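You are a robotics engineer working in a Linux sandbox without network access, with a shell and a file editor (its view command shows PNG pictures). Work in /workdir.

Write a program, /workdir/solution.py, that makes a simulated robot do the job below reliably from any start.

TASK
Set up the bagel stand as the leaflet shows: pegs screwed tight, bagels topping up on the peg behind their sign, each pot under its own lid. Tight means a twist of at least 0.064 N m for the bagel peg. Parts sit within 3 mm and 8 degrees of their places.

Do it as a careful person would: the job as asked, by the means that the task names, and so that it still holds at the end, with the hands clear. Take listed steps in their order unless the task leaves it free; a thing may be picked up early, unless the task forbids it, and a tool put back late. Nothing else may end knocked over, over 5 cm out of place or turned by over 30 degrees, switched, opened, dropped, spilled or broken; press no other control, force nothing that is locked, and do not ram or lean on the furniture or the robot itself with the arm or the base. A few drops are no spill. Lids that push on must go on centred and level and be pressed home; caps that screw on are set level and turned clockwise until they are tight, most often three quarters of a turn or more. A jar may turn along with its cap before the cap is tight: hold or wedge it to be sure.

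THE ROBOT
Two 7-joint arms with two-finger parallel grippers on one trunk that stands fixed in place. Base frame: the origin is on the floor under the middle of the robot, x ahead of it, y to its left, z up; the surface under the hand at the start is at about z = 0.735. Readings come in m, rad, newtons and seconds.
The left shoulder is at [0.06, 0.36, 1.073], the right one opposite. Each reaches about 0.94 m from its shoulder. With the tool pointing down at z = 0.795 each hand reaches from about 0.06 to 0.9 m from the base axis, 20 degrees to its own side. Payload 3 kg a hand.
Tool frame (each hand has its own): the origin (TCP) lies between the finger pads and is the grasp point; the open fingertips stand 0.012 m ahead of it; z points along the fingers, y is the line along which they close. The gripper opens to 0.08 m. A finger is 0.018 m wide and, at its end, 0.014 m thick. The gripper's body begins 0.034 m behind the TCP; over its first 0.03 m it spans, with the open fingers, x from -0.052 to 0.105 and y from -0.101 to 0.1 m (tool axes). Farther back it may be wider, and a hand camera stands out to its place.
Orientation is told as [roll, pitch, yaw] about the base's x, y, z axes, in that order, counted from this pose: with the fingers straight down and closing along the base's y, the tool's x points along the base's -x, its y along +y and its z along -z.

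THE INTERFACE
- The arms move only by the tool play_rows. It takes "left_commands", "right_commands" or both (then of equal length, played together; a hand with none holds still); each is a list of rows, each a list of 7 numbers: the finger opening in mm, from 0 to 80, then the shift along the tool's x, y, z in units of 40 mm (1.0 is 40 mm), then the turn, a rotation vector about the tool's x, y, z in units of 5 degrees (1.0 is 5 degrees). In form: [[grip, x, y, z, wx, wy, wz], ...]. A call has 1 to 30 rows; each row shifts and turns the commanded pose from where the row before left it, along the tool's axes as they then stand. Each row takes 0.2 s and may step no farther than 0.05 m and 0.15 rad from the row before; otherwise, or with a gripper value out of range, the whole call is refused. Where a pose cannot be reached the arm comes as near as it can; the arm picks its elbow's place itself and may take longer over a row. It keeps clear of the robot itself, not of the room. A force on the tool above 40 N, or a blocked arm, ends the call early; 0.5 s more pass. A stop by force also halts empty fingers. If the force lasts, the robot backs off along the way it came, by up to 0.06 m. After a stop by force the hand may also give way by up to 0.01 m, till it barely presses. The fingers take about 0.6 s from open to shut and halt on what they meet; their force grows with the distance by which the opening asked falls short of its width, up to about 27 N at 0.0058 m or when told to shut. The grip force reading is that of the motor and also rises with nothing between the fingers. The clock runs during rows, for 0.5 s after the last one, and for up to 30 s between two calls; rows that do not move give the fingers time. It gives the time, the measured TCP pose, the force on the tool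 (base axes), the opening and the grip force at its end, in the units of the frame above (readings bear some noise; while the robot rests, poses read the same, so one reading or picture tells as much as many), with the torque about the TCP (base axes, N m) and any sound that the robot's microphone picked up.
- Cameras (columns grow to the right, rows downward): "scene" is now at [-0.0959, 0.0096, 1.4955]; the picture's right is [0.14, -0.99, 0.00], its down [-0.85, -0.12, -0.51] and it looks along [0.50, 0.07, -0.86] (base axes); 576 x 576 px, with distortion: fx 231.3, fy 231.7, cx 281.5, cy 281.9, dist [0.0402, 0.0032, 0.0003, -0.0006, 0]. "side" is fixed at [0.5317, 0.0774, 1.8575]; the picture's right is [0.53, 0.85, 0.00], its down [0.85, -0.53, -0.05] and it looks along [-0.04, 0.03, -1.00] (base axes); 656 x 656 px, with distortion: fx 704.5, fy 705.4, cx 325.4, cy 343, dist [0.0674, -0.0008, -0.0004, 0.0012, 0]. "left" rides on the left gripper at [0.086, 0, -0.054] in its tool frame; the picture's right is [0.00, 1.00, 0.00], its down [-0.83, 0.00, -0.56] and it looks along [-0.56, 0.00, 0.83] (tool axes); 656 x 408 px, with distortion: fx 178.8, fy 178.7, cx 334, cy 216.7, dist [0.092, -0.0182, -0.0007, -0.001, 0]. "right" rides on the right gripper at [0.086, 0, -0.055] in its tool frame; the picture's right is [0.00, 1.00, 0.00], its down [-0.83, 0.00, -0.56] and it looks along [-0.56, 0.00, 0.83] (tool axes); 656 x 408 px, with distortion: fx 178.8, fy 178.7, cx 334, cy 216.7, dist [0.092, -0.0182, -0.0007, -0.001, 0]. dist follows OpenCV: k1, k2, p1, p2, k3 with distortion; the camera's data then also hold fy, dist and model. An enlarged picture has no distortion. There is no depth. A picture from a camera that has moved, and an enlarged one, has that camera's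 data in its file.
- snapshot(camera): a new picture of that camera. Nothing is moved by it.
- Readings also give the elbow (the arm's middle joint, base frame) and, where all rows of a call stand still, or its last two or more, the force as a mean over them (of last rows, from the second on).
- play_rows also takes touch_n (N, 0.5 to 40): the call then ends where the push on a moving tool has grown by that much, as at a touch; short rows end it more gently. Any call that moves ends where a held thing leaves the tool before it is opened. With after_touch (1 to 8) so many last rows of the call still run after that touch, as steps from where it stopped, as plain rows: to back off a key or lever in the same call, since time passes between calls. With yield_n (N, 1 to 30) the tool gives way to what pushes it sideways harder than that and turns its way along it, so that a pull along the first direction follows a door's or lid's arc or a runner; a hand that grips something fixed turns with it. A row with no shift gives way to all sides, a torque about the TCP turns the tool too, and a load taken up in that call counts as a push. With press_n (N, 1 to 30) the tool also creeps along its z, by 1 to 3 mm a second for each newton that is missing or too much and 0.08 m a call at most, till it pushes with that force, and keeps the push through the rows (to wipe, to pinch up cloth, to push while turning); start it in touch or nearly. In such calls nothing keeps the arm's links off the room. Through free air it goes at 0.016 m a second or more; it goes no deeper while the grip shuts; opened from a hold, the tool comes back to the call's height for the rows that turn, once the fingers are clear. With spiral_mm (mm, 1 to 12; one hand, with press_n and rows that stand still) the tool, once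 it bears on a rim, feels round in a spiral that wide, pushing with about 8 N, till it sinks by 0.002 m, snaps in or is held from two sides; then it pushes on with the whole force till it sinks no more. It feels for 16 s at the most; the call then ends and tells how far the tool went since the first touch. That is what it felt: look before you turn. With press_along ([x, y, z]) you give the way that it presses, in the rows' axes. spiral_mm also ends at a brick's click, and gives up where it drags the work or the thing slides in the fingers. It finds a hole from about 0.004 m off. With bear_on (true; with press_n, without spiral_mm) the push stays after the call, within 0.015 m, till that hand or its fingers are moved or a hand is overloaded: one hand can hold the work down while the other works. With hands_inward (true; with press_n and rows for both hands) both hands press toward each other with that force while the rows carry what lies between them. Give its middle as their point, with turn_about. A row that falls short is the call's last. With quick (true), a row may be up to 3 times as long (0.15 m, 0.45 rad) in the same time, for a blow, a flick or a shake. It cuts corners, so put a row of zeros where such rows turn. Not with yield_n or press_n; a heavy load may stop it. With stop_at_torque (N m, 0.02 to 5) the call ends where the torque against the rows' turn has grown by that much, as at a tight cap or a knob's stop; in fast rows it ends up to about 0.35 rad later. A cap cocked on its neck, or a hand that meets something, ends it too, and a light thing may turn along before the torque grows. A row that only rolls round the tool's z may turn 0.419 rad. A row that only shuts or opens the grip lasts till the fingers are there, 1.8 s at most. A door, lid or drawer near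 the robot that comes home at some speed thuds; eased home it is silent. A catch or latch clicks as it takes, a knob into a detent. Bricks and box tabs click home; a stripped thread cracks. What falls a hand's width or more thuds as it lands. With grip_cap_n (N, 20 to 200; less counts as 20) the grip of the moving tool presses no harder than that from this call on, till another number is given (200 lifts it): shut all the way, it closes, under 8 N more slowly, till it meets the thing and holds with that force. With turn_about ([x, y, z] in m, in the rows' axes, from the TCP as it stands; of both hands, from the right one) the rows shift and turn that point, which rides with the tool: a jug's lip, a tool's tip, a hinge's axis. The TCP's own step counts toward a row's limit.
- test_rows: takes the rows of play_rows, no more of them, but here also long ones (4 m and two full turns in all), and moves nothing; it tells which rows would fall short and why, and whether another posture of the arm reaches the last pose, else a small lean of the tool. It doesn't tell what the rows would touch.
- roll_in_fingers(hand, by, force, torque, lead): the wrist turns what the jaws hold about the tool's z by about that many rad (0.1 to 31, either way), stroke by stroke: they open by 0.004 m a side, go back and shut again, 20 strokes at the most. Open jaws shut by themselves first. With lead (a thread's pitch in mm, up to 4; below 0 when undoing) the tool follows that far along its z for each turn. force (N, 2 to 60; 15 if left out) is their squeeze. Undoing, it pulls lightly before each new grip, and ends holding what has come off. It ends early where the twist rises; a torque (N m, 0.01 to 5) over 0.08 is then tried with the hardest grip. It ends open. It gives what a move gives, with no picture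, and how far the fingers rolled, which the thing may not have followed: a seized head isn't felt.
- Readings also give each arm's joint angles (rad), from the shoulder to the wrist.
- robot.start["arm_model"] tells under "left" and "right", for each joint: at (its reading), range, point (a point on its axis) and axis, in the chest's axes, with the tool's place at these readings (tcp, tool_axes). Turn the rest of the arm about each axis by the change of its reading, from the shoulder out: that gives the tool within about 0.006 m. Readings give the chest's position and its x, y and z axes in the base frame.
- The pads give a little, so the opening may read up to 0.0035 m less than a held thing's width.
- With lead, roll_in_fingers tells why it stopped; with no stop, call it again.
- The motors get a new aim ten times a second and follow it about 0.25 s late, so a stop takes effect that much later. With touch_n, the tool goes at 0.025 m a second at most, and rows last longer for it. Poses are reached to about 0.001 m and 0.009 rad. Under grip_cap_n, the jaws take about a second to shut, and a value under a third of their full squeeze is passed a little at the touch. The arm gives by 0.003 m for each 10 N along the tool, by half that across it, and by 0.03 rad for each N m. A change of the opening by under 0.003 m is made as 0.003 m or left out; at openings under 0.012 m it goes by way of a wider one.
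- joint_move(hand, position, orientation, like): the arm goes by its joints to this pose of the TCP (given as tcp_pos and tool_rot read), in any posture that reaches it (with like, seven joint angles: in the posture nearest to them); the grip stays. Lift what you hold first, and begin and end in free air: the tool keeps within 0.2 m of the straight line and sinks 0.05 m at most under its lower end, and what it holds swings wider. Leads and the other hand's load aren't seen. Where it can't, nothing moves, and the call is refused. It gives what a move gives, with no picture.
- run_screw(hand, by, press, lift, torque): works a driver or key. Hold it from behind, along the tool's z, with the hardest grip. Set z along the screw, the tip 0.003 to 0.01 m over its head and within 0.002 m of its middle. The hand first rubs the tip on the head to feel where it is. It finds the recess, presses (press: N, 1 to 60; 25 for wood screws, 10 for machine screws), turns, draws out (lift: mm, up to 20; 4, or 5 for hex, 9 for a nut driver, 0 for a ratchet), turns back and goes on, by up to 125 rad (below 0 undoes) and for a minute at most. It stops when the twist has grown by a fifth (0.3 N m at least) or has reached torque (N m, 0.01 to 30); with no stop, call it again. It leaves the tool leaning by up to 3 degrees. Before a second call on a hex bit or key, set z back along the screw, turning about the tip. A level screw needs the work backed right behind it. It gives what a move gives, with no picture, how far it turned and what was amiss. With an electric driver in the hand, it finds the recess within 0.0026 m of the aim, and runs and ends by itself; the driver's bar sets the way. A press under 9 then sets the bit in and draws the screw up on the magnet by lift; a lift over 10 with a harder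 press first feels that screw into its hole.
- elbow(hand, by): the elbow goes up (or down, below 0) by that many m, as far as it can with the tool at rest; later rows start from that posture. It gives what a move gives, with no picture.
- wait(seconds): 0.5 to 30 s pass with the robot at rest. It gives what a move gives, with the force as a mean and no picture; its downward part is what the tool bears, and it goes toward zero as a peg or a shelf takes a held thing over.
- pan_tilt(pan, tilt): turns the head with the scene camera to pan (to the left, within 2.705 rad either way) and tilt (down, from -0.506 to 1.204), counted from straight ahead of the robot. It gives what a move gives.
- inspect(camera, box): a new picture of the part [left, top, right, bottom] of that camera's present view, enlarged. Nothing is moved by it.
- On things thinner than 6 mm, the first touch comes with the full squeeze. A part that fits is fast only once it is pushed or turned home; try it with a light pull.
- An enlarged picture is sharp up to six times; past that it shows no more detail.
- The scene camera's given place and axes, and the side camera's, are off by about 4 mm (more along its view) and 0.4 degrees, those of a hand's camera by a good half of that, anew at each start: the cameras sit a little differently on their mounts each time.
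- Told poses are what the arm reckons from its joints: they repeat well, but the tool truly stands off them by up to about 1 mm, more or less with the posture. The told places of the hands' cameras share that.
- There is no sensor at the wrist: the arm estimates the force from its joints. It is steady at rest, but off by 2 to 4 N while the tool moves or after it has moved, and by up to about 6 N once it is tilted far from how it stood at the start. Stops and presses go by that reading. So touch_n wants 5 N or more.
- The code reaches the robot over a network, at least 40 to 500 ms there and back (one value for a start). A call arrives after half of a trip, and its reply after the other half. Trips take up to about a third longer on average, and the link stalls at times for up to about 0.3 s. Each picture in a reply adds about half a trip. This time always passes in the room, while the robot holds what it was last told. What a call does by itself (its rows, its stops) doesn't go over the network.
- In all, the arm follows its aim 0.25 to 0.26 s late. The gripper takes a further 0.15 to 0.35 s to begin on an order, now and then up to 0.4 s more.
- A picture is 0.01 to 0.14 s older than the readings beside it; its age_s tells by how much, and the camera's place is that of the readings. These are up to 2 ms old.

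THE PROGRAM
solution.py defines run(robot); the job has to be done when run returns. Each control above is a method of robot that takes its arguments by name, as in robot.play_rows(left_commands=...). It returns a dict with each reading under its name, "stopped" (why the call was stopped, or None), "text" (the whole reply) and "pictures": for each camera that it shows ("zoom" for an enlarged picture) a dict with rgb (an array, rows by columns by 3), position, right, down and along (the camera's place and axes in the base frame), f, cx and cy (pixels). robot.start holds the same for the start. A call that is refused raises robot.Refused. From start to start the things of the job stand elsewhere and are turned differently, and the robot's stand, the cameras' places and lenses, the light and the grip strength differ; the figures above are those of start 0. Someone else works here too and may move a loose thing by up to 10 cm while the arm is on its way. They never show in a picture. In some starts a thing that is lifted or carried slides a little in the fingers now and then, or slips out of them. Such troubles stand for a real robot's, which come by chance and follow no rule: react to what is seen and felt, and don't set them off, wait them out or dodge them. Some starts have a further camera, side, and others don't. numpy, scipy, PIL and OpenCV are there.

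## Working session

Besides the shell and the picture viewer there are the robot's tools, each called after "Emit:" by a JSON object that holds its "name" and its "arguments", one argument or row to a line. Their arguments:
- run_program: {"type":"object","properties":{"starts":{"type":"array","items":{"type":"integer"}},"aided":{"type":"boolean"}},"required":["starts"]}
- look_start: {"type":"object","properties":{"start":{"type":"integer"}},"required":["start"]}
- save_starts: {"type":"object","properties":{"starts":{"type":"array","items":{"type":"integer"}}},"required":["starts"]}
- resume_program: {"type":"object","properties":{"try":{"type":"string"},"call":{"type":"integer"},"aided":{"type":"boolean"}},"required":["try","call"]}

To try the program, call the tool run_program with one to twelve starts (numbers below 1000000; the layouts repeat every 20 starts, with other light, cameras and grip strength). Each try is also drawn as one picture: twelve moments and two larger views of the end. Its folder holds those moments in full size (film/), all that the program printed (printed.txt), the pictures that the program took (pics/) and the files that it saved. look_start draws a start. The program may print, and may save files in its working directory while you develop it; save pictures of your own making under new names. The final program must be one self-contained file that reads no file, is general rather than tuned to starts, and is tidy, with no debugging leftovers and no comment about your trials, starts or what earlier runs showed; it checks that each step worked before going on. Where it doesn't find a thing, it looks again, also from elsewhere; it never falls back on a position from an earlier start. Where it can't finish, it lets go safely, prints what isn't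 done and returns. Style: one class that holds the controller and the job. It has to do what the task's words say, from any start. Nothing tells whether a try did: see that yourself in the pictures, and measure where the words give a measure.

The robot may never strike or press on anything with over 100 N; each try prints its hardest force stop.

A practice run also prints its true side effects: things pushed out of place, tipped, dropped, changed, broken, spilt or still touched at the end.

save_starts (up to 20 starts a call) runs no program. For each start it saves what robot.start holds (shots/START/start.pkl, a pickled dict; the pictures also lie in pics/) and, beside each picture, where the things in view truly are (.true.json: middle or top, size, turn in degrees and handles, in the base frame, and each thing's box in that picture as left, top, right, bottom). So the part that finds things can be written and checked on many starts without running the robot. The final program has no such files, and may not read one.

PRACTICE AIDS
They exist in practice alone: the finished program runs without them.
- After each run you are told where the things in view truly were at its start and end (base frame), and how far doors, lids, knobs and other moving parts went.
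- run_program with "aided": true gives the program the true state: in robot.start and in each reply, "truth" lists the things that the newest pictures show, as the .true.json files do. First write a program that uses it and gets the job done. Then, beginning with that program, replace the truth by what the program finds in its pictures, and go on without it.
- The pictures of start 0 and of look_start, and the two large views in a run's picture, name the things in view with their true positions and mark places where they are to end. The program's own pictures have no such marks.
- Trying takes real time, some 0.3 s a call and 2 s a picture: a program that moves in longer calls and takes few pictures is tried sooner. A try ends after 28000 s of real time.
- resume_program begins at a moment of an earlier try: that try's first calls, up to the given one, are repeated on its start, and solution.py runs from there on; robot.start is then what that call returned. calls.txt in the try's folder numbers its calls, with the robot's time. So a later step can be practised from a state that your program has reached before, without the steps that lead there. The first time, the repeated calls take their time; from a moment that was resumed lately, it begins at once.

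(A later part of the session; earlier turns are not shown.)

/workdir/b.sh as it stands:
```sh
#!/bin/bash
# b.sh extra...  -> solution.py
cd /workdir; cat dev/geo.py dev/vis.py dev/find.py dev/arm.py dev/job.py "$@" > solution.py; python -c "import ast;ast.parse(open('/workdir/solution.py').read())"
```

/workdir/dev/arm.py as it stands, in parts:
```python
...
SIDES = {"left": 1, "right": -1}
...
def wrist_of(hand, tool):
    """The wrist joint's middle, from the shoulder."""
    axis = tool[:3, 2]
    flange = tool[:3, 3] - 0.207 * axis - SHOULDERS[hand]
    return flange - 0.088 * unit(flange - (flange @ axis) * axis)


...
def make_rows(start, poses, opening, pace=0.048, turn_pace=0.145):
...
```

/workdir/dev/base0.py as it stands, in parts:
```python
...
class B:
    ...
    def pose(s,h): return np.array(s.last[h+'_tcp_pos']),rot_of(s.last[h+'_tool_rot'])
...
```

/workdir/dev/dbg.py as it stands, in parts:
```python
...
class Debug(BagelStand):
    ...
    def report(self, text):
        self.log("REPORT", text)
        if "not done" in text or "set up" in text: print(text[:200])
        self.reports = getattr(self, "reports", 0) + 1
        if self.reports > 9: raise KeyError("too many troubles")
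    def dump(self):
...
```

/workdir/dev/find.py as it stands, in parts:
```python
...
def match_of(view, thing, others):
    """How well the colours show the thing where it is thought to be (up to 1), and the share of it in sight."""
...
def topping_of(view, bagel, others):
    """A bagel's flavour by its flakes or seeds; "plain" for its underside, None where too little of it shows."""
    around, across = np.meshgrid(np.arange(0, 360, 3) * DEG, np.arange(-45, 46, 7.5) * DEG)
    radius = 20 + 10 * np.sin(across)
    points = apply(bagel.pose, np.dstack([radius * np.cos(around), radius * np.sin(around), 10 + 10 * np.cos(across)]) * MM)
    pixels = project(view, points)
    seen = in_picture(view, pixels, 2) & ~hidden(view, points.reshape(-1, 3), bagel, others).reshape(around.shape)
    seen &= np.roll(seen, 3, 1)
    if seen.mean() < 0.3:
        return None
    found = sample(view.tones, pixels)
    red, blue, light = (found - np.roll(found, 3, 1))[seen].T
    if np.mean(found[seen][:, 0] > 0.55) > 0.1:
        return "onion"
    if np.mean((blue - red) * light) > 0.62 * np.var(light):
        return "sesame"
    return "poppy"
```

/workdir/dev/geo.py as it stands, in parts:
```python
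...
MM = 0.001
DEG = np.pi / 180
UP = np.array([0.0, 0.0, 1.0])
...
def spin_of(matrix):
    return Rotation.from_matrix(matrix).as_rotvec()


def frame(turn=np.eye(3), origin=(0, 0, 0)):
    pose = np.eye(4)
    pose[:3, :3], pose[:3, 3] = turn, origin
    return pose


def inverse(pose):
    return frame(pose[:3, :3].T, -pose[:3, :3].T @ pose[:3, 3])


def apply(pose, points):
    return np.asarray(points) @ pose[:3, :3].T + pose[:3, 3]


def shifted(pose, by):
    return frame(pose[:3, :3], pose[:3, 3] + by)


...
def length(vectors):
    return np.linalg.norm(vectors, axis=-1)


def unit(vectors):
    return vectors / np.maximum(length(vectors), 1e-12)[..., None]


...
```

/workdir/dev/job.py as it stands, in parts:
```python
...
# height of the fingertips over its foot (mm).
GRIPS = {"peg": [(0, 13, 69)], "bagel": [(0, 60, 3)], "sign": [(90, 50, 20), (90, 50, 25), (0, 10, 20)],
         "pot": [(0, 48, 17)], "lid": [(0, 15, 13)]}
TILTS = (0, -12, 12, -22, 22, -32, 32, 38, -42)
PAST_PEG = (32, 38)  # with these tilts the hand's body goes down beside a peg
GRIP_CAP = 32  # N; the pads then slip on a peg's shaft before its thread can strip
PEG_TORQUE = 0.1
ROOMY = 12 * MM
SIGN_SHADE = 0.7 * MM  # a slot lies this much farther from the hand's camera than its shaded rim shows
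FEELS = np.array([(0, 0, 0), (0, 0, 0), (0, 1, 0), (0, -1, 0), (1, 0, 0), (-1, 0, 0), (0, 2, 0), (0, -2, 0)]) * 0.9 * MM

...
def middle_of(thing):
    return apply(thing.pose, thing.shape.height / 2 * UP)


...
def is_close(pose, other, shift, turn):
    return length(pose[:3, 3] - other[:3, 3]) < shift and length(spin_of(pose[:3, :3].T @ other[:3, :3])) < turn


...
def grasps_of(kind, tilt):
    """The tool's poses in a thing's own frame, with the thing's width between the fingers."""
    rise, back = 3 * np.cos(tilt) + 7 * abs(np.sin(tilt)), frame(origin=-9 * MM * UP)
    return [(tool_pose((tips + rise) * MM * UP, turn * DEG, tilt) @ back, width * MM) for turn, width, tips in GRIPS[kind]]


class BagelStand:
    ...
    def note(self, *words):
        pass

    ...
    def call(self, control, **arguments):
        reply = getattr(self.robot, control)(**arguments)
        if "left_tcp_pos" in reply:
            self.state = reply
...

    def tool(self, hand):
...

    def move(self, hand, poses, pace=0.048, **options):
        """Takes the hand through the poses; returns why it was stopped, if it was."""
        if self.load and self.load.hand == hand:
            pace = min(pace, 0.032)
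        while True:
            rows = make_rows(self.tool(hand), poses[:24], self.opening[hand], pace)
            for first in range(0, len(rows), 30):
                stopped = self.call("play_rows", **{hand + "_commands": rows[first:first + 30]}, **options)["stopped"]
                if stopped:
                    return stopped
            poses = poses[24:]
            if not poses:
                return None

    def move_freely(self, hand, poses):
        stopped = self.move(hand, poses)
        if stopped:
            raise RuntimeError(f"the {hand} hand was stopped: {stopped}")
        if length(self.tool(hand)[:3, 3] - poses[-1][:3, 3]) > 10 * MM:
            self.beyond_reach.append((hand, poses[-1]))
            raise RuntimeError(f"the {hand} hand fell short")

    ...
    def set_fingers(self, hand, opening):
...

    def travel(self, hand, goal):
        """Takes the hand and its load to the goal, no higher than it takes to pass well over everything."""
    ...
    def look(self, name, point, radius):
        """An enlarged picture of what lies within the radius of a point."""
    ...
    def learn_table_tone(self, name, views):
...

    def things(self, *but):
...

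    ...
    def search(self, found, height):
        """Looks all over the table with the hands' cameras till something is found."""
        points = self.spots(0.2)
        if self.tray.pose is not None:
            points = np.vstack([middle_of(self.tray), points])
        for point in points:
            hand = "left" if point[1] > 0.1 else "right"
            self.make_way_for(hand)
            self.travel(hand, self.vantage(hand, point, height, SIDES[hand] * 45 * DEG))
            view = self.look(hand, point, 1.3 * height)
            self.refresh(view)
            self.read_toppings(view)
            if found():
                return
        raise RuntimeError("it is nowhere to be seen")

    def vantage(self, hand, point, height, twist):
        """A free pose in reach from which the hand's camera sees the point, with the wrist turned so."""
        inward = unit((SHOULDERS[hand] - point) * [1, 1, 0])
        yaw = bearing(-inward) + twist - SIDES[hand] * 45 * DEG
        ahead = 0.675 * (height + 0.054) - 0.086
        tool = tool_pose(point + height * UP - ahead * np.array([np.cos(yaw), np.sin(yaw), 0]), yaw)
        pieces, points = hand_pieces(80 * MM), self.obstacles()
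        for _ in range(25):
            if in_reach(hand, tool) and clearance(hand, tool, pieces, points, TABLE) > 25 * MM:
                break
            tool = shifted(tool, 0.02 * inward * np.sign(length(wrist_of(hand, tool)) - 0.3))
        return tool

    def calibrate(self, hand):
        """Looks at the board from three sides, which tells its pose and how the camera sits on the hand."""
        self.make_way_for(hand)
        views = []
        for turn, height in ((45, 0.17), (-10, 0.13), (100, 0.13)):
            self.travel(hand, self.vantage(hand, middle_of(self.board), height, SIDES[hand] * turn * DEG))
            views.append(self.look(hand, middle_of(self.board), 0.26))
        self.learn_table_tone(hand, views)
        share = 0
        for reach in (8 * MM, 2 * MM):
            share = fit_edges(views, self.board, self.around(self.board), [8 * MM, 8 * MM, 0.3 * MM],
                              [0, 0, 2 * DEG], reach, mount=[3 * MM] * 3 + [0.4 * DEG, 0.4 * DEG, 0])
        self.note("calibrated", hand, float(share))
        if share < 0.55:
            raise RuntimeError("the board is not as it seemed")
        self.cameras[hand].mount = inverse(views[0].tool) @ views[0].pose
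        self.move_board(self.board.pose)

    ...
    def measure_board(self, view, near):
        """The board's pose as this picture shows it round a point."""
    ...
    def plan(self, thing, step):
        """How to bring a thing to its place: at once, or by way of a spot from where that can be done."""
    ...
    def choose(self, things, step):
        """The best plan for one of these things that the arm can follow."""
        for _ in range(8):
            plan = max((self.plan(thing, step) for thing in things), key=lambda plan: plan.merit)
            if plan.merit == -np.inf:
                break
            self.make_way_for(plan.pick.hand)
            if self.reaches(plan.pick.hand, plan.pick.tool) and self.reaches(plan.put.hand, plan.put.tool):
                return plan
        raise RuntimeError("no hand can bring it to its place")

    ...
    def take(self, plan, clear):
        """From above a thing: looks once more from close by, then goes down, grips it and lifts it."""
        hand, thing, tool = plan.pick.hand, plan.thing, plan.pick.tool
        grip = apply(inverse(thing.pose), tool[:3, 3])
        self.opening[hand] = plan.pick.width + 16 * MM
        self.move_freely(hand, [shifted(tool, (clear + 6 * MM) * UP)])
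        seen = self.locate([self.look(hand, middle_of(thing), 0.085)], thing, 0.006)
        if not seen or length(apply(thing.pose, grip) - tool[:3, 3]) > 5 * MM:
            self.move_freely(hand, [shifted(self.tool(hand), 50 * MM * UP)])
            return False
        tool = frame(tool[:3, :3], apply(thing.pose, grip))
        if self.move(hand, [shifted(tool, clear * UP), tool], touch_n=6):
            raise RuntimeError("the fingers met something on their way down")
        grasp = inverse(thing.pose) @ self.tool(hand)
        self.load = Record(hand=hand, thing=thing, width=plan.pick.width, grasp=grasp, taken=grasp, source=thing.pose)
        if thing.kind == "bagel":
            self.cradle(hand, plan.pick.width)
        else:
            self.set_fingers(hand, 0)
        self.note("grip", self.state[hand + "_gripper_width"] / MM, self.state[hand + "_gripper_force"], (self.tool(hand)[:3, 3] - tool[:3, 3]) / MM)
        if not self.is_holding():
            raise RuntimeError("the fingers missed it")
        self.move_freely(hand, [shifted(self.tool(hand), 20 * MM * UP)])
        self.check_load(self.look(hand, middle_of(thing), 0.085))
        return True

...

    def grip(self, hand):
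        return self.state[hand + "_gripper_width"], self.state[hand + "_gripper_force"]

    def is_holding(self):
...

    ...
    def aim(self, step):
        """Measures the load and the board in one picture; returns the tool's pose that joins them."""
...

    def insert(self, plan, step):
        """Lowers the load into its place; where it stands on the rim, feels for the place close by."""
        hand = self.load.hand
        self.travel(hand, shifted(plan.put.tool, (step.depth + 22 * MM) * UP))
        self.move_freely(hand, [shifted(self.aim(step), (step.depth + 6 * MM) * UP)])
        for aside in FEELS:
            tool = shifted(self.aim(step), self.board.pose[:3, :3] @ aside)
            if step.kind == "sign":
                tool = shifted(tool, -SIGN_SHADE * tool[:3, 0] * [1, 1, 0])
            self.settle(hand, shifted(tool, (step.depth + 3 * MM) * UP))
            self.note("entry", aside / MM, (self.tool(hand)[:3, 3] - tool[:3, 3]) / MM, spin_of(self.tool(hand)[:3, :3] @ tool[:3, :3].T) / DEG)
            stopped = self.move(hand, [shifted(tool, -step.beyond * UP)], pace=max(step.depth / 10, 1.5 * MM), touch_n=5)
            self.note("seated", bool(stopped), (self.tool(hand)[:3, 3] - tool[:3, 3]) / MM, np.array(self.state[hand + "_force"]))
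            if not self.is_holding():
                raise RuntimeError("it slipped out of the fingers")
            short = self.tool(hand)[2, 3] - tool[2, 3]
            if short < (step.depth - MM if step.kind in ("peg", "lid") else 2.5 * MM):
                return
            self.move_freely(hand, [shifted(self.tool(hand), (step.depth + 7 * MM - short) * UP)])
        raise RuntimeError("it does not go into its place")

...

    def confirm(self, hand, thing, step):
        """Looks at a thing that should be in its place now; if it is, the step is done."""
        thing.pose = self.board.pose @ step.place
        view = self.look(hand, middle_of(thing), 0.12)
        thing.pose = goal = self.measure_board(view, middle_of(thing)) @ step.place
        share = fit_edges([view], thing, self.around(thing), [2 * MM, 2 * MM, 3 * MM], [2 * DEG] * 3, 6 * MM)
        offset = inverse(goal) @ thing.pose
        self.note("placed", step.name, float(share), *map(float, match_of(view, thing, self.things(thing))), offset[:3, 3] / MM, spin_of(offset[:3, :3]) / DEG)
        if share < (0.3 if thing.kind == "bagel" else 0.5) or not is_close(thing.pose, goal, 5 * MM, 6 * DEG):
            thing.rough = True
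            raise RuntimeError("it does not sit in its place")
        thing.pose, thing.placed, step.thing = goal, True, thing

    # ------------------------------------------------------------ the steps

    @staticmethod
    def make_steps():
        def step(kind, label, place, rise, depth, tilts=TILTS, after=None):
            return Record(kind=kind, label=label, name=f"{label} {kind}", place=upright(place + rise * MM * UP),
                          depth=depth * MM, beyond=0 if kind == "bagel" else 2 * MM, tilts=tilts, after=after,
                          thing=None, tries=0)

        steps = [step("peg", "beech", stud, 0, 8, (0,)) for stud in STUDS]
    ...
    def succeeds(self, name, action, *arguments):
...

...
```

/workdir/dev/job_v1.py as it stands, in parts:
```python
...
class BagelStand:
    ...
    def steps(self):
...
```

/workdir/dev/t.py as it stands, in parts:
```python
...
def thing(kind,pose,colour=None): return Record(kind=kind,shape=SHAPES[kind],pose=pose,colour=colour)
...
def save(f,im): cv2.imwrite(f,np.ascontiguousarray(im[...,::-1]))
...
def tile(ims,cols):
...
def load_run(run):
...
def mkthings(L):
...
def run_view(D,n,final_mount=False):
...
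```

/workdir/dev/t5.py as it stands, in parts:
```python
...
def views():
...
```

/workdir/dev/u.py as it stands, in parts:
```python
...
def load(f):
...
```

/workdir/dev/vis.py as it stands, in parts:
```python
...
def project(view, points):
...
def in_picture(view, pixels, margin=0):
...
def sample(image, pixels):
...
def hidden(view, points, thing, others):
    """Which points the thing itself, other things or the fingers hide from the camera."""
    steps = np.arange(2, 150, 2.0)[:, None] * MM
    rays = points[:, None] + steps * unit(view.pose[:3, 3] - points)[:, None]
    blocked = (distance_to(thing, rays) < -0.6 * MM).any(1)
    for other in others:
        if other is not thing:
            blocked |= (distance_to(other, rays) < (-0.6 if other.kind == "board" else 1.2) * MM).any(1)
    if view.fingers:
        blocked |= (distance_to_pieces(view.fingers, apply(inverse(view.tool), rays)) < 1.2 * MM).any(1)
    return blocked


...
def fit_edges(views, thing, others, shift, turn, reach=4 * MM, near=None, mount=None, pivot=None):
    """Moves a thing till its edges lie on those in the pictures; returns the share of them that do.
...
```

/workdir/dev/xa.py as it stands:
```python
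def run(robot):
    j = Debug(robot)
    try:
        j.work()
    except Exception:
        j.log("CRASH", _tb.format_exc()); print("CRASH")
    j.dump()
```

View /workdir/v/a.png

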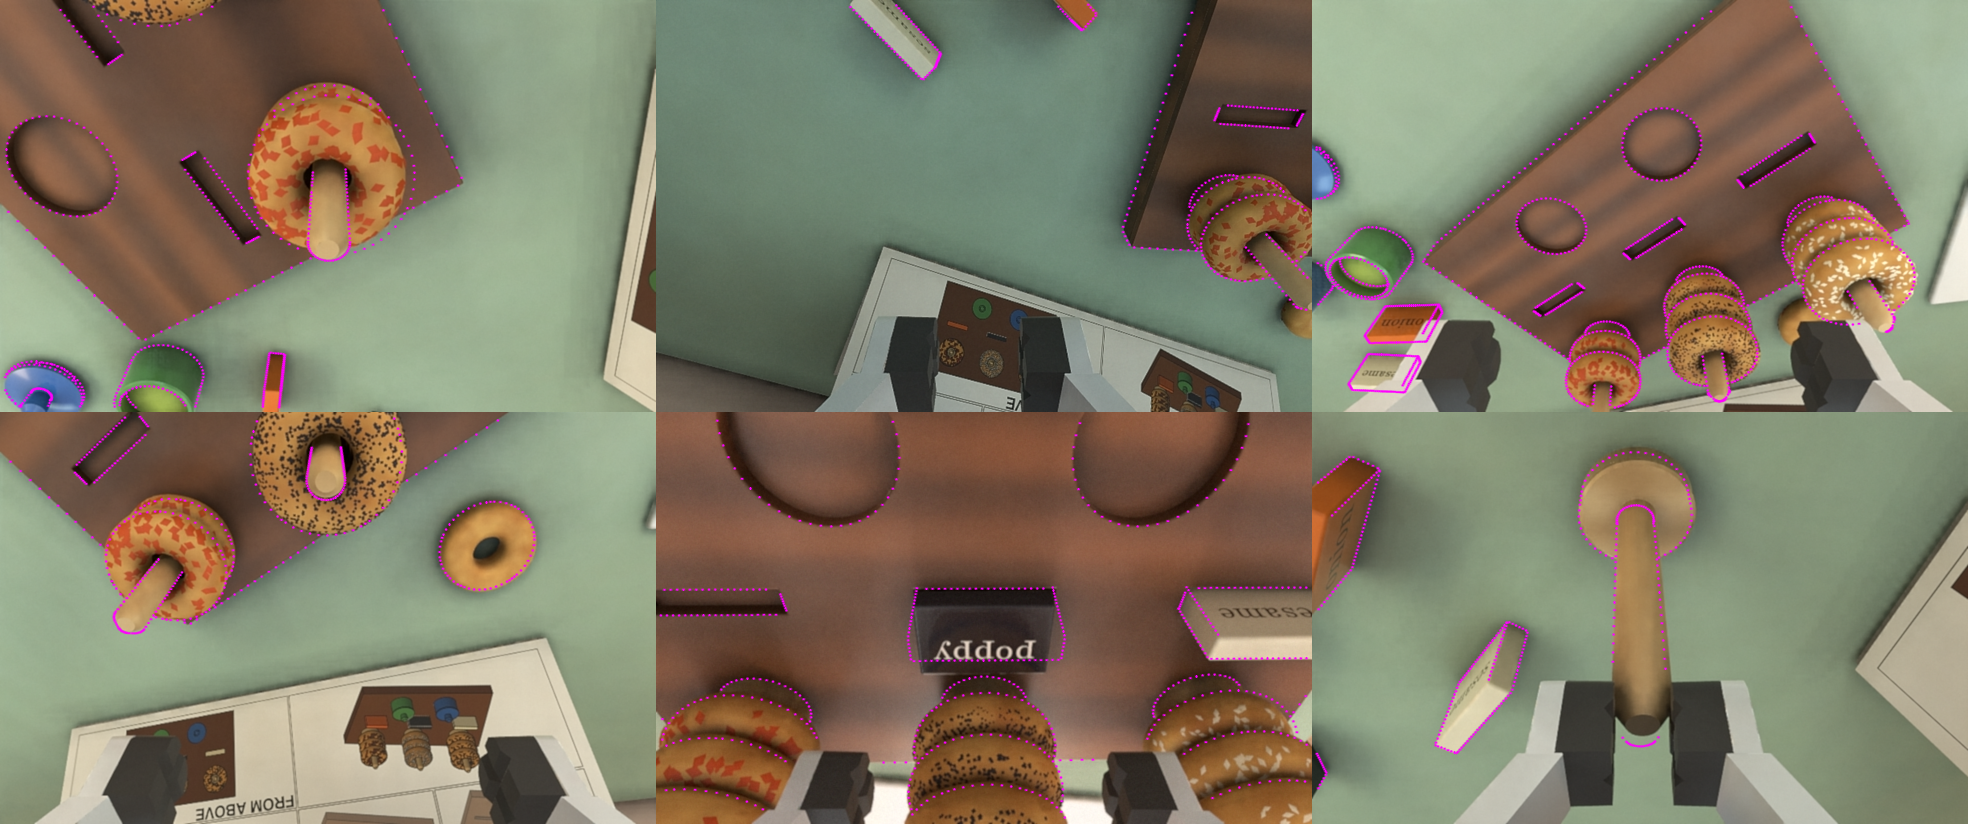

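```bash
cd /workdir && awk '$1>=538' runs/022_start118/log.txt | grep -v -E "locate (pot|lid|sign|peg|bagel)" | cut -c1-125; sed -n 555,563p runs/022_start118/calls.txt; cat > dev/t19.py <<'E'
exec(open('/workdir/dev/t.py').read())
import warnings; warnings.simplefilter('ignore')
def feats(view,bagel,others):
    around, across = np.meshgrid(np.arange(0, 360, 3) * DEG, np.arange(-45, 46, 7.5) * DEG)
    radius = 20 + 10 * np.sin(across)
    points = apply(bagel.pose, np.dstack([radius * np.cos(around), radius * np.sin(around), 10 + 10 * np.cos(across)]) * MM)
    pixels = project(view, points)
    seen = in_picture(view, pixels, 2) & ~hidden(view, points.reshape(-1, 3), bagel, others).reshape(around.shape)
    seen &= np.roll(seen, 3, 1)
    if seen.mean() < 0.3: return None
    found = sample(view.tones, pixels)
    red, blue, light = (found - np.roll(found, 3, 1))[seen].T
    return np.mean(found[seen][:, 0] > 0.55), np.mean((blue - red) * light)/np.var(light), np.percentile(abs(blue-red),75), np.percentile(abs(light),75), length(view.pose[:3,3]-bagel.pose[:3,3]), seen.mean()
R={}
for run in sorted(glob.glob('runs/022*')):
    D=load_run(run); ks=sorted(D['looks'])
    last={}
    for n in ks:
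        for i,t in enumerate(D['looks'][n]['things']):
            if t[0]=='bagel' and t[2]: last[i]=t[2]
    for n,m in list(zip(ks,ks[1:])):
        if n>360 and not(run.endswith('116') and n<700): break
        TT=D['looks'][m]['things']; v=None
        for i,t in enumerate(TT):
            if t[0]=='bagel' and t[4] is not None and not t[3] and t[4][2,3]<0.745 and (n<20 or n%3==0 or n>460):
                v=v or run_view(D,n); f=feats(v,thing('bagel',t[4]),[x for x in mkthings(TT) if x.kind not in('tray','leaflet') and x.pose is not t[4] and length(x.pose[:3,3]-t[4][:3,3])<0.2])
                if f: R.setdefault(('plain' if t[4][2,3]<0.738 and n>460 else last[i],'scene' if v.name=='scene' else 'near' if f[4]<0.22 else 'far'),[]).append(f)
for k in sorted(R):
    A=np.array(R[k]); print(k,len(A),*[np.percentile(A[:,j],[0,5,50,95,100]).round(2) for j in range(4)])
E
python dev/t19.py
```

```text
538 t=1041 load 0.655 0.53 0.704 [0.0262 -0.513 -0.3926] [-0 -0 -0]
538 t=1041 board 0.455 [0.1012 -0.8999 -0.166] -0.314
538 t=1041 REPORT sesame bagel: the board is not where it was
540 t=1045 load 0.732 0.632 0.823 [0.2499 -0.7196 -0.5985] [-0 -0 -0]
548 t=1056 locate leaflet leaflet 0.388 0.865 [0.9501 0.1534 0.8628]
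548 t=1056 locate board board 0.523 0.904 [0.6081 0.1163 0.7349]
548 t=1056 locate tray tray 0.892 0.934 [0.561 0.4383 0.7349]
557 t=1072 calibrated left 0.902
562 t=1086 REPORT survey: the right hand fell short
567 t=1095 locate leaflet leaflet 0.387 0.865 [0.9501 0.1535 0.8628]
567 t=1095 locate board board 0.511 0.901 [0.6082 0.1164 0.7349]
567 t=1095 locate tray tray 0.888 0.92 [0.561 0.4383 0.7349]
576 t=1110 calibrated left 0.45
576 t=1110 REPORT survey: the board is not as it seemed
580 t=1119 locate leaflet leaflet 0.386 0.865 [0.9501 0.1534 0.8628]
580 t=1119 locate board board 0.538 0.944 [0.6081 0.1163 0.7349]
580 t=1119 locate tray tray 0.895 0.949 [0.5611 0.4384 0.7349]
589 t=1134 calibrated left 0.886
594 t=1149 REPORT survey: the right hand fell short
596 t=1156 REPORT not done: sesame bagel, poppy bagel, onion bagel, sesame sign, poppy sign, onion sign, blue pot, green pot,
555 1067.5 s inspect
556 1071.6 s play_rows
557 1071.8 s inspect
558 1077.5 s play_rows
559 1083.0 s play_rows
560 1084.2 s play_rows
561 1084.4 s inspect
562 1086.4 s play_rows
563 1087.2 s play_rows
('onion', 'far') 42 [0.   0.   0.16 0.39 0.43] [-0.13  0.24  0.77  1.26  1.34] [0.01 0.01 0.1  0.27 0.35] [0.01 0.03 0.14 0.23 0.27]
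('onion', 'near') 30 [0.   0.12 0.39 0.42 0.43] [-0.22  0.46  1.24  1.29  1.29] [0.14 0.18 0.26 0.3  0.31] [0.16 0.17 0.2  0.31 0.45]
('onion', 'scene') 23 [0.   0.03 0.33 0.38 0.41] [0.25 0.48 1.06 1.13 1.14] [0.05 0.06 0.13 0.16 0.16] [0.09 0.09 0.12 0.14 0.15]
('plain', 'far') 23 [0. 0. 0. 0. 0.] [-0.4  -0.35  0.6   1.02  1.09] [0.02 0.02 0.03 0.05 0.08] [0.03 0.03 0.04 0.06 0.13]
('plain', 'scene') 1 [0. 0. 0. 0. 0.] [0.58 0.58 0.58 0.58 0.58] [0.04 0.04 0.04 0.04 0.04] [0.04 0.04 0.04 0.04 0.04]
('poppy', 'far') 45 [0.   0.   0.   0.   0.11] [-0.18 -0.1   0.16  0.57  0.79] [0.01 0.01 0.06 0.11 0.13] [0.01 0.03 0.12 0.29 0.32]
('poppy', 'near') 23 [0.   0.   0.   0.32 0.4 ] [-0.44 -0.37 -0.06  1.08  1.26] [0.08 0.08 0.09 0.25 0.31] [0.2  0.21 0.24 0.46 0.5 ]
('poppy', 'scene') 24 [0.   0.   0.   0.   0.36] [0.23 0.23 0.29 0.95 1.08] [0.04 0.04 0.06 0.13 0.14] [0.09 0.09 0.12 0.14 0.14]
('sesame', 'far') 46 [0.   0.   0.   0.   0.23] [-0.28 -0.01  0.57  1.15  1.19] [0.   0.01 0.1  0.3  0.32] [0.01 0.01 0.12 0.25 0.27]
('sesame', 'near') 27 [0.   0.   0.   0.26 0.42] [-0.03  0.96  1.16  1.23  1.25] [0.11 0.19 0.32 0.34 0.45] [0.15 0.18 0.26 0.29 0.36]
('sesame', 'scene') 26 [0.   0.   0.   0.27 0.39] [0.2  0.88 0.95 1.13 1.2 ] [0.06 0.09 0.12 0.15 0.16] [0.1  0.1  0.13 0.15 0.16]
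```

```bash
cd /workdir && cat > dev/t20.py <<'E'
exec(open('/workdir/dev/t.py').read())
D=load_run('runs/022_start107'); best=[]
for n,L in D['looks'].items():
    if L['width'] and L['width']>0.072 and n<400:
        c=json.load(open(D['files'][n].replace('.png','.json'))); best.append((c['f'],n))
ims=[]
for f,n in sorted(best)[-12::4]:
    v=run_view(D,n); w=D['looks'][n]['width']
    for s in (-1,1):
        c=project(v,apply(v.tool,np.array([0,s*(w/2+0.003),0.002])))
        k=6; M=np.array([[k,0,220-k*c[0]],[0,k,300-k*c[1]]]); im=cv2.warpAffine(v.rgb,M,(440,600),flags=cv2.INTER_CUBIC)
        im=(255*(im/255.)**0.55).astype(np.uint8)
        for x in (-9,0,9):
            for z in (-6,0,6,12):
                u=M@np.r_[project(v,apply(v.tool,np.array([x*MM,s*w/2,z*MM]))),1]; cv2.circle(im,tuple(u.astype(int)),3,(255,0,255) if x else (0,255,255),-1)
        ims.append(im)
save('v/a.png',tile(ims[:4],4))
E
python dev/t20.py 2>/dev/null
```

```text
(no output)
```

View /workdir/v/a.png

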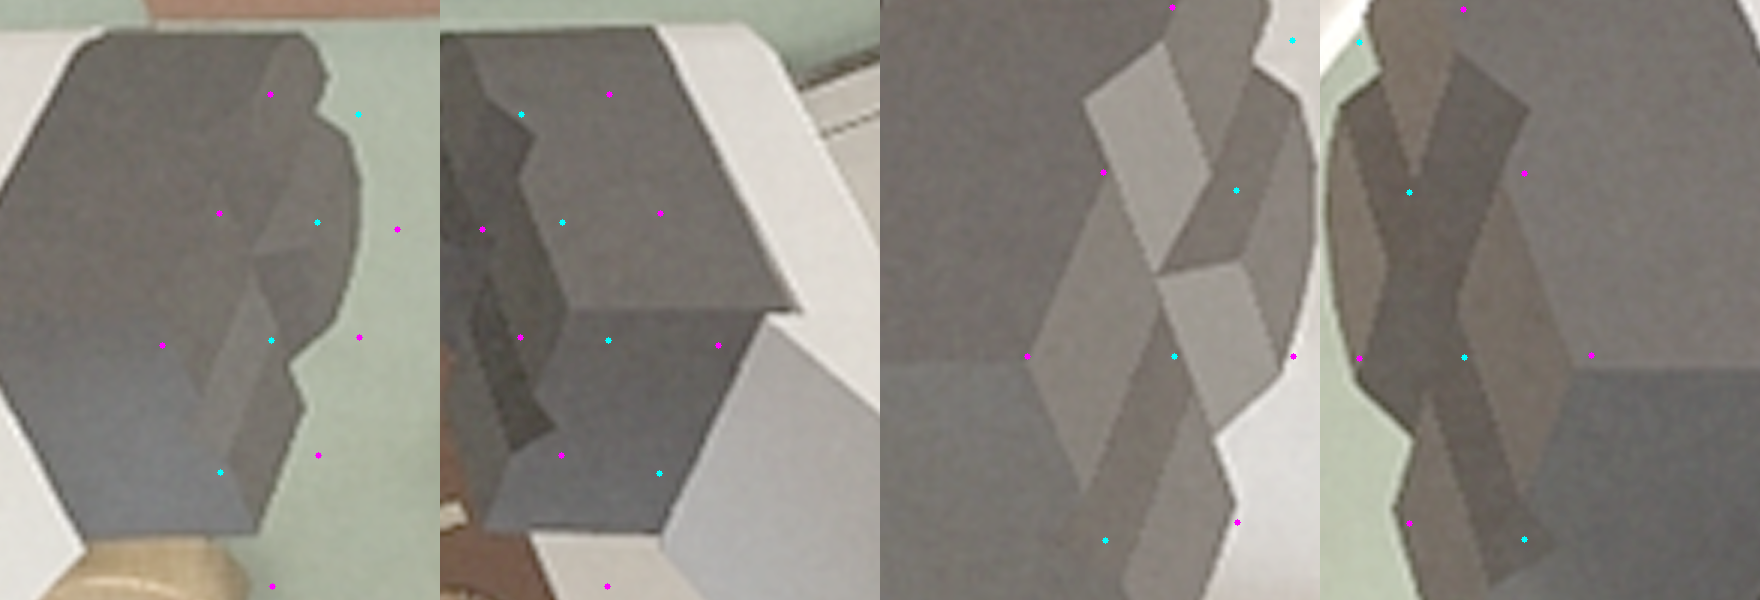

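```bash
cd /workdir && cp dev/job.py dev/job_v3.py && python - <<'E'
def sub(s,a,b):
    assert s.count(a)==1,(s.count(a),a); return s.replace(a,b)
v=open('dev/vis.py').read()
v=sub(v,"    steps = np.arange(2, 150, 2.0)[:, None] * MM\n","    steps = np.r_[2:100:2, 100:260:4][:, None] * MM\n    steps = steps[steps[:, 0] < length(view.pose[:3, 3] - points).max(initial=0)]\n")
v=sub(v,"    rays = points[:, None] + steps * unit(view.pose[:3, 3] - points)[:, None]\n","    sights = (view.pose[:3, 3] - points)[:, None]\n    rays = points[:, None] + np.minimum(steps, length(sights)[..., None]) * unit(sights)\n")
open('dev/vis.py','w').write(v)
f=open('dev/find.py').read()
f=sub(f,'''    if np.mean(found[seen][:, 0] > 0.55) > 0.1:''','''    if np.percentile(np.abs(light), 75) < 0.065:
        return "plain"
    if np.mean(found[seen][:, 0] > 0.55) > 0.1:''')
open('dev/find.py','w').write(f)
s=open('dev/job.py').read()
s=sub(s,'"bagel": [(0, 60, 3)]','"bagel": [(0, 60, 1)]')
s=sub(s,'PAST_PEG = (32, 38)','PAST_PEG = (38, 44)')
s=sub(s,'TILTS = (0, -12, 12, -22, 22, -32, 32, 38, -42)','TILTS = (0, -12, 12, -22, 22, -32, 32, 38, 44, -42)')
s=sub(s,'rise, back = 3 * np.cos(tilt) + 7 * abs(np.sin(tilt)), frame(origin=-9 * MM * UP)','rise, back = 9 * np.cos(tilt) + 7 * abs(np.sin(tilt)), frame(origin=-3 * MM * UP)')
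s=sub(s,'SIGN_SHADE = 0.7 * MM','SIGN_SHADE = 0.4 * MM')
s=sub(s,'(0, 1, 0), (0, -1, 0), (1, 0, 0), (-1, 0, 0), (0, 2, 0), (0, -2, 0)','(0, -1, 0), (0, 1, 0), (1, 0, 0), (-1, 0, 0), (0, -2, 0), (0, 2, 0)')
# move: go on after a false alarm
a=s.index('        while True:\n            rows = make_rows'); b=s.index('    def move_freely')
s=s[:a]+'''        alarms = 0
        while poses:
            rows, stopped = make_rows(self.tool(hand), poses[:24], self.opening[hand], pace), None
            while rows and not stopped:
                stopped = self.call("play_rows", **{hand + "_commands": rows[:30]}, **options)["stopped"]
                rows = rows[30:]
            if not stopped:
                poses = poses[24:]
            elif "left the tool" in stopped and self.load and alarms < 4 and self.is_holding():
                alarms += 1
                poses = poses[np.argmin([length(pose[:3, 3] - self.tool(hand)[:3, 3]) for pose in poses]):]
            else:
                return stopped
        return None

'''+s[b:]
# viewing
s=sub(s,'''            self.travel(hand, self.vantage(hand, point, height, SIDES[hand] * 45 * DEG))
            view = self.look(hand, point, 1.3 * height)
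''','''            view = self.look_from(hand, point, height, SIDES[hand] * 45 * DEG, 1.3 * height)
''')
s=sub(s,'''    def vantage(self, hand, point, height, twist):
        """A free pose in reach from which the hand's camera sees the point, with the wrist turned so."""''','''    def look_from(self, hand, point, height, twist, radius):
        """Takes the hand to a free pose above a point, with the wrist turned so, and looks at the point."""''')
s=sub(s,'''np.sign(length(wrist_of(hand, tool)) - 0.3))
        return tool
''','''np.sign(length(wrist_of(hand, tool)) - 0.3))
        self.succeeds("looking", self.travel, hand, tool)
        return self.look(hand, point, radius)
''')
s=sub(s,'''        views = []
        for turn, height in ((45, 0.17), (-10, 0.13), (100, 0.13)):
            self.travel(hand, self.vantage(hand, middle_of(self.board), height, SIDES[hand] * turn * DEG))
            views.append(self.look(hand, middle_of(self.board), 0.26))
        self.learn_table_tone(hand, views)
        share = 0
''','''        views = [self.look_from(hand, middle_of(self.board), height, SIDES[hand] * turn * DEG, 0.26)
                 for turn, height in ((45, 0.17), (-10, 0.13), (100, 0.13))]
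        self.learn_table_tone(hand, views)
        fit_edges(views, self.board, self.around(self.board), [15 * MM, 15 * MM, 0], [0, 0, 2 * DEG], 18 * MM)
''')
# cradle
a=s.index('        for _ in range(8):\n            self.set_fingers(hand, width + 1.1'); b=s.index('    def grip(self, hand):')
s=s[:a]+'''        for wanted in (2.8, 2.3, 2, 1.6, 1.2, 1, 1, 1):
            self.set_fingers(hand, width + 0.8 * MM)
            clear, touch = self.grip(hand)
            for step in (1.9 * MM, 2.2 * MM, 2.6 * MM) if touch < 0.6 else ():
                self.set_fingers(hand, clear - step)
                if self.grip(hand)[0] < clear - MM:
                    break
            first = self.grip(hand)[1]
            self.call("wait", seconds=0.5 if first < 7 else 1.5)
            held, force = self.grip(hand)
            self.note("cradle", width / MM, clear / MM, touch, held / MM, first, force)
            if touch < 0.6 and wanted < (first + force) / 2 < 7 and force > 1:
                self.opening[hand] = held - 0.3 * MM
                return
            width = max(held, clear - 3 * MM) + min(force, 3) * 0.4 * MM
            self.set_fingers(hand, width + 6.5 * MM)

'''+s[b:]
s=sub(s,'''        if self.move(hand, [shifted(tool, clear * UP), tool], touch_n=6):
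            raise RuntimeError("the fingers met something on their way down")
''','''        if self.move(hand, [shifted(tool, clear * UP), tool], touch_n=6):
            self.note("touched", (self.tool(hand)[:3, 3] - tool[:3, 3]) / MM)
            if self.tool(hand)[2, 3] - tool[2, 3] > 8 * MM:
                raise RuntimeError("the fingers met something on their way down")
''')
# insert
s=sub(s,"self.move_freely(hand, [shifted(self.aim(step), (step.depth + 6 * MM) * UP)])","self.move_freely(hand, [shifted(self.aim(step), step.hover * UP)])")
s=sub(s,"self.travel(hand, shifted(plan.put.tool, (step.depth + 22 * MM) * UP))","self.travel(hand, shifted(plan.put.tool, (step.hover + 16 * MM) * UP))")
s=sub(s,'''            if short < (step.depth - MM if step.kind in ("peg", "lid") else 2.5 * MM):
                return
            self.move_freely(hand, [shifted(self.tool(hand), (step.depth + 7 * MM - short) * UP)])''','''            if short < step.slack:
                return
            self.move_freely(hand, [shifted(self.tool(hand), (step.hover + MM - short) * UP)])''')
s=sub(s,'''                          depth=depth * MM, beyond=0 if kind == "bagel" else 2 * MM, tilts=tilts, after=after,
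                          thing=None, tries=0)''','''                          depth=depth * MM, beyond=0 if kind == "bagel" else 2 * MM, tilts=tilts, after=after,
                          hover=(depth + (14 if kind == "sign" else 6)) * MM, slack=SLACK[kind] * MM,
                          thing=None, tries=0)''')
s=sub(s,'GRIP_CAP = 32','SLACK = {"peg": 7, "bagel": 6, "sign": 1.5, "pot": 3, "lid": 5}  # mm short of home at which a thing is in\nSURE = {"peg": 0.6, "bagel": 0.3, "sign": 0.78, "pot": 0.62, "lid": 0.62}  # share of edges that shows it in place\nGRIP_CAP = 32')
a=s.index('    def confirm(self'); b=s.index('    # ------------------------------------------------------------ the steps')
s=s[:a]+'''    def confirm(self, hand, thing, step):
        """Looks at a thing that should be in its place now, in doubt from other sides; if it is, the step is done."""
        for turn in (None, 100, -10):
            thing.pose = self.board.pose @ step.place
            view = self.look(hand, middle_of(thing), 0.12) if turn is None else self.look_from(
                hand, middle_of(thing), 0.1, SIDES[hand] * turn * DEG, 0.13)
            thing.pose = goal = self.measure_board(view, middle_of(thing)) @ step.place
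            share = fit_edges([view], thing, self.around(thing), [2 * MM, 2 * MM, 3 * MM], [2 * DEG] * 3, 6 * MM)
            offset = inverse(goal) @ thing.pose
            self.note("placed", step.name, float(share), *map(float, match_of(view, thing, self.things(thing))), offset[:3, 3] / MM, spin_of(offset[:3, :3]) / DEG)
            if share > SURE[thing.kind] and is_close(thing.pose, goal, 5 * MM, 6 * DEG):
                thing.pose, thing.placed, step.thing = goal, True, thing
                return
        thing.rough = True
        raise RuntimeError("it does not sit in its place")

'''+s[b:]
open('dev/job.py','w').write(s)
E
cat dev/t8.py; cat dev/fake.py | head -30
```

```text
import os,sys; os.chdir('/tmp')
exec(open('/workdir/dev/fake.py').read())
Debug.calibrate=lambda s,h:None
for n in range(int(sys.argv[1]),int(sys.argv[2])):
    j=Debug(Fake(n)); j.survey(); t=time.time(); line=f'{n} '
    for st in j.steps:
        for k in range(3):
            c=j.candidates(st)
            if not c: line+='none '; break
            p=max((j.plan(th,st) for th in c),key=lambda p:p.merit)
            if p.merit==-np.inf: line+=f'FAIL({st.name}) '; break
            j.busy_hand=p.pick.hand
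            line+=f"{st.kind[0]}{p.pick.hand[0].upper()}{-p.merit:.0f}"+(f"/{np.arcsin(-p.pick.tool[2,0])/DEG:.0f}" if p.pick.tool[2,2]>-0.999 else '')+('>' if p.via is not None else ' ')
            if p.via is None: p.thing.pose=j.board.pose@st.place; p.thing.placed=True; break
            p.thing.pose=p.via
    print(line,round(time.time()-t),flush=True)
# offline robot: replays scene pictures of an earlier run by cropping; moves kinematically
exec(open('/workdir/solution.py').read())
import pickle, json, time
class Fake:
    Refused=ValueError
    def __init__(s,n):
        s.start=pickle.load(open(f'/workdir/shots/{n%20}/start.pkl','rb')); s.st={k:v for k,v in s.start.items() if k!='pictures'}; s.n=n; import glob; s.files=sorted(glob.glob(f'/workdir/runs/007_start{n}/pics/*_zoom.png'))
    def play_rows(s,**k):
        for h in SIDES:
            rows=k.get(h+'_commands')
            if not rows: continue
            assert len(rows)<=30
            R=Rotation.from_euler('xyz',s.st[h+'_tool_rot']).as_matrix()@DOWN; p=np.array(s.st[h+'_tcp_pos'])
            for r in rows:
                assert length(r[1:4])*0.04<=0.05 and length(r[4:])*5*DEG<=0.15
                p=p+R@r[1:4]*0.04; R=R@spin(np.array(r[4:])*5*DEG)
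            s.st={**s.st,h+'_tcp_pos':p,h+'_tool_rot':Rotation.from_matrix(R@DOWN).as_euler('xyz'),'time':s.st['time']+0.2*len(rows)+0.5}
        return s.st
    def inspect(s,camera,box):
        f=s.files.pop(0)[:-4]
        c=json.load(open(f+'.json')); c['rgb']=cv2.imread(f+'.png')[...,::-1]
        return {'pictures':{'zoom':c}}
    def test_rows(s,**k): return {'text':'every row is in reach'}
```

```bash
cd /workdir && ./b.sh dev/dbg.py dev/xa.py && (timeout 560 python dev/t8.py 100 106 > /tmp/a.txt 2>&1 & timeout 560 python dev/t8.py 106 112 > /tmp/b.txt 2>&1; wait; cat /tmp/a.txt /tmp/b.txt | cut -c1-260)
```

```text
100 pL1 pR1 pR0 bL12/-38 bL16/-38 bL11/-38 bL11/-38 bL13/-38 bL11/-38 bL0 bL0 bL0 sL7>sL2/12 sL3/12 sL8/12 pL0 pL1/-12 lL0 lL0  10
101 pR5>pL1 pR5/12>pL1 pR7/12>pL1 bL12/-38 bL16/-38 bL11/-38 bL12/-38 bL14/-38 bL11/-38 bL0 bL0 bL0 sL4/12 sR4/12 sR17/32>sR4/12 pL2 pL1 lL0 lL0  15
102 pL1 pR1 pR1 bL12/-38 bL16/-38 bL12/-38 bL11/-38 bL15/-38 bL12/-38 bL0 bL0 bL0 sR5/12 sR4/12 sL6/12 pL1 pL1 lL0 lL0  9
103 pR5>pL1 pL12/32>pL0 pL12/32>pL0 bL11/-38 bL16/-38 bL11/-38 bL11/-38 bL13/-38 bL11/-38 bL0 bL1/12 bL0 sR4/12 sR9/32 sL7/12 pL1/-12 pL1/-12 lL0 lL0  13
104 pR5>pL1 pR1 pR4/12>pR0 bL13/-38 bL18/-38 bL11/-38 bL11/-38 bL13/-38 bL11/-38 bL0 bL0 bL0 sR10/22 sR3/12 sR4/12 pR1 pR1 lR0 lR0  9
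105 pL1 pL0 pL5/12>pL0 bL11/-38 bL16/-38 bL11/-38 bL12/-38 bL13/-38 bL11/-38 bL0 bL0 bL0 sL10>sR3/12 sR3/12 sR4/12 pR0 pR0 lR0 lR0  8
106 pL2 pR4>pL1 pL5/12>pL0 bL12/-38 bL18/-38 bL11/-38 bL12/-38 bL14/-38 bL11/-38 bL0 bL0 bL0 sL5/22 sL3/12 sL13/-12>sL3/12 pL0 pL0 lL0 lL0  21
107 pR1 pR0 pR1 bL12/-38 bL17/-38 bL11/-38 bL13/-38 bL16/-38 bL11/-38 bL0 bL0 bL0 sL5/12 sR4/12 sL6/12 pL1 pL1/-12 lL0 lL0  13
108 pR1 pR0 pR0 bL13/-38 bL17/-38 bL11/-38 bL11/-38 bL13/-38 bL11/-38 bL0 bL0 bL0 sL3/12 sL3/12 sR5/12 pR1 pR1 lR0 lR0  9
109 pR1 pR0 pR0 bL12/-38 bL16/-38 bL11/-38 bL11/-38 bL14/-38 bL11/-38 bL0 bL0 bL0 sL3/12 sL3/12 sL3/12 pL0 pL0 lL0 lL0  14
110 pR5>pL1 pR2 pR12/32>pR0 bL14/-38 bL16/-38 bL11/-38 bL13/-38 bL14/-38 bL11/-38 bL0 bL0 bL0 sR7>sL4/12 sR9/12>sL4/12 sL3/12 pL1/12 pL1/-12 lL0 lL0  14
111 pR1 pL1 pR5/12>pL1 bL11/-38 bL16/-38 bL11/-38 bL11/-38 bL14/-38 bL11/-38 bL0 bL0 bL0 sL5/12 sL5/12 sL6/12 pL1 pL2 lL0 lL0  7
```

```bash
cd /workdir && sed -i 's/self.reports > 9/self.reports > 12/' dev/dbg.py && ./b.sh dev/dbg.py dev/xa.py
```

```text
(no output)
```

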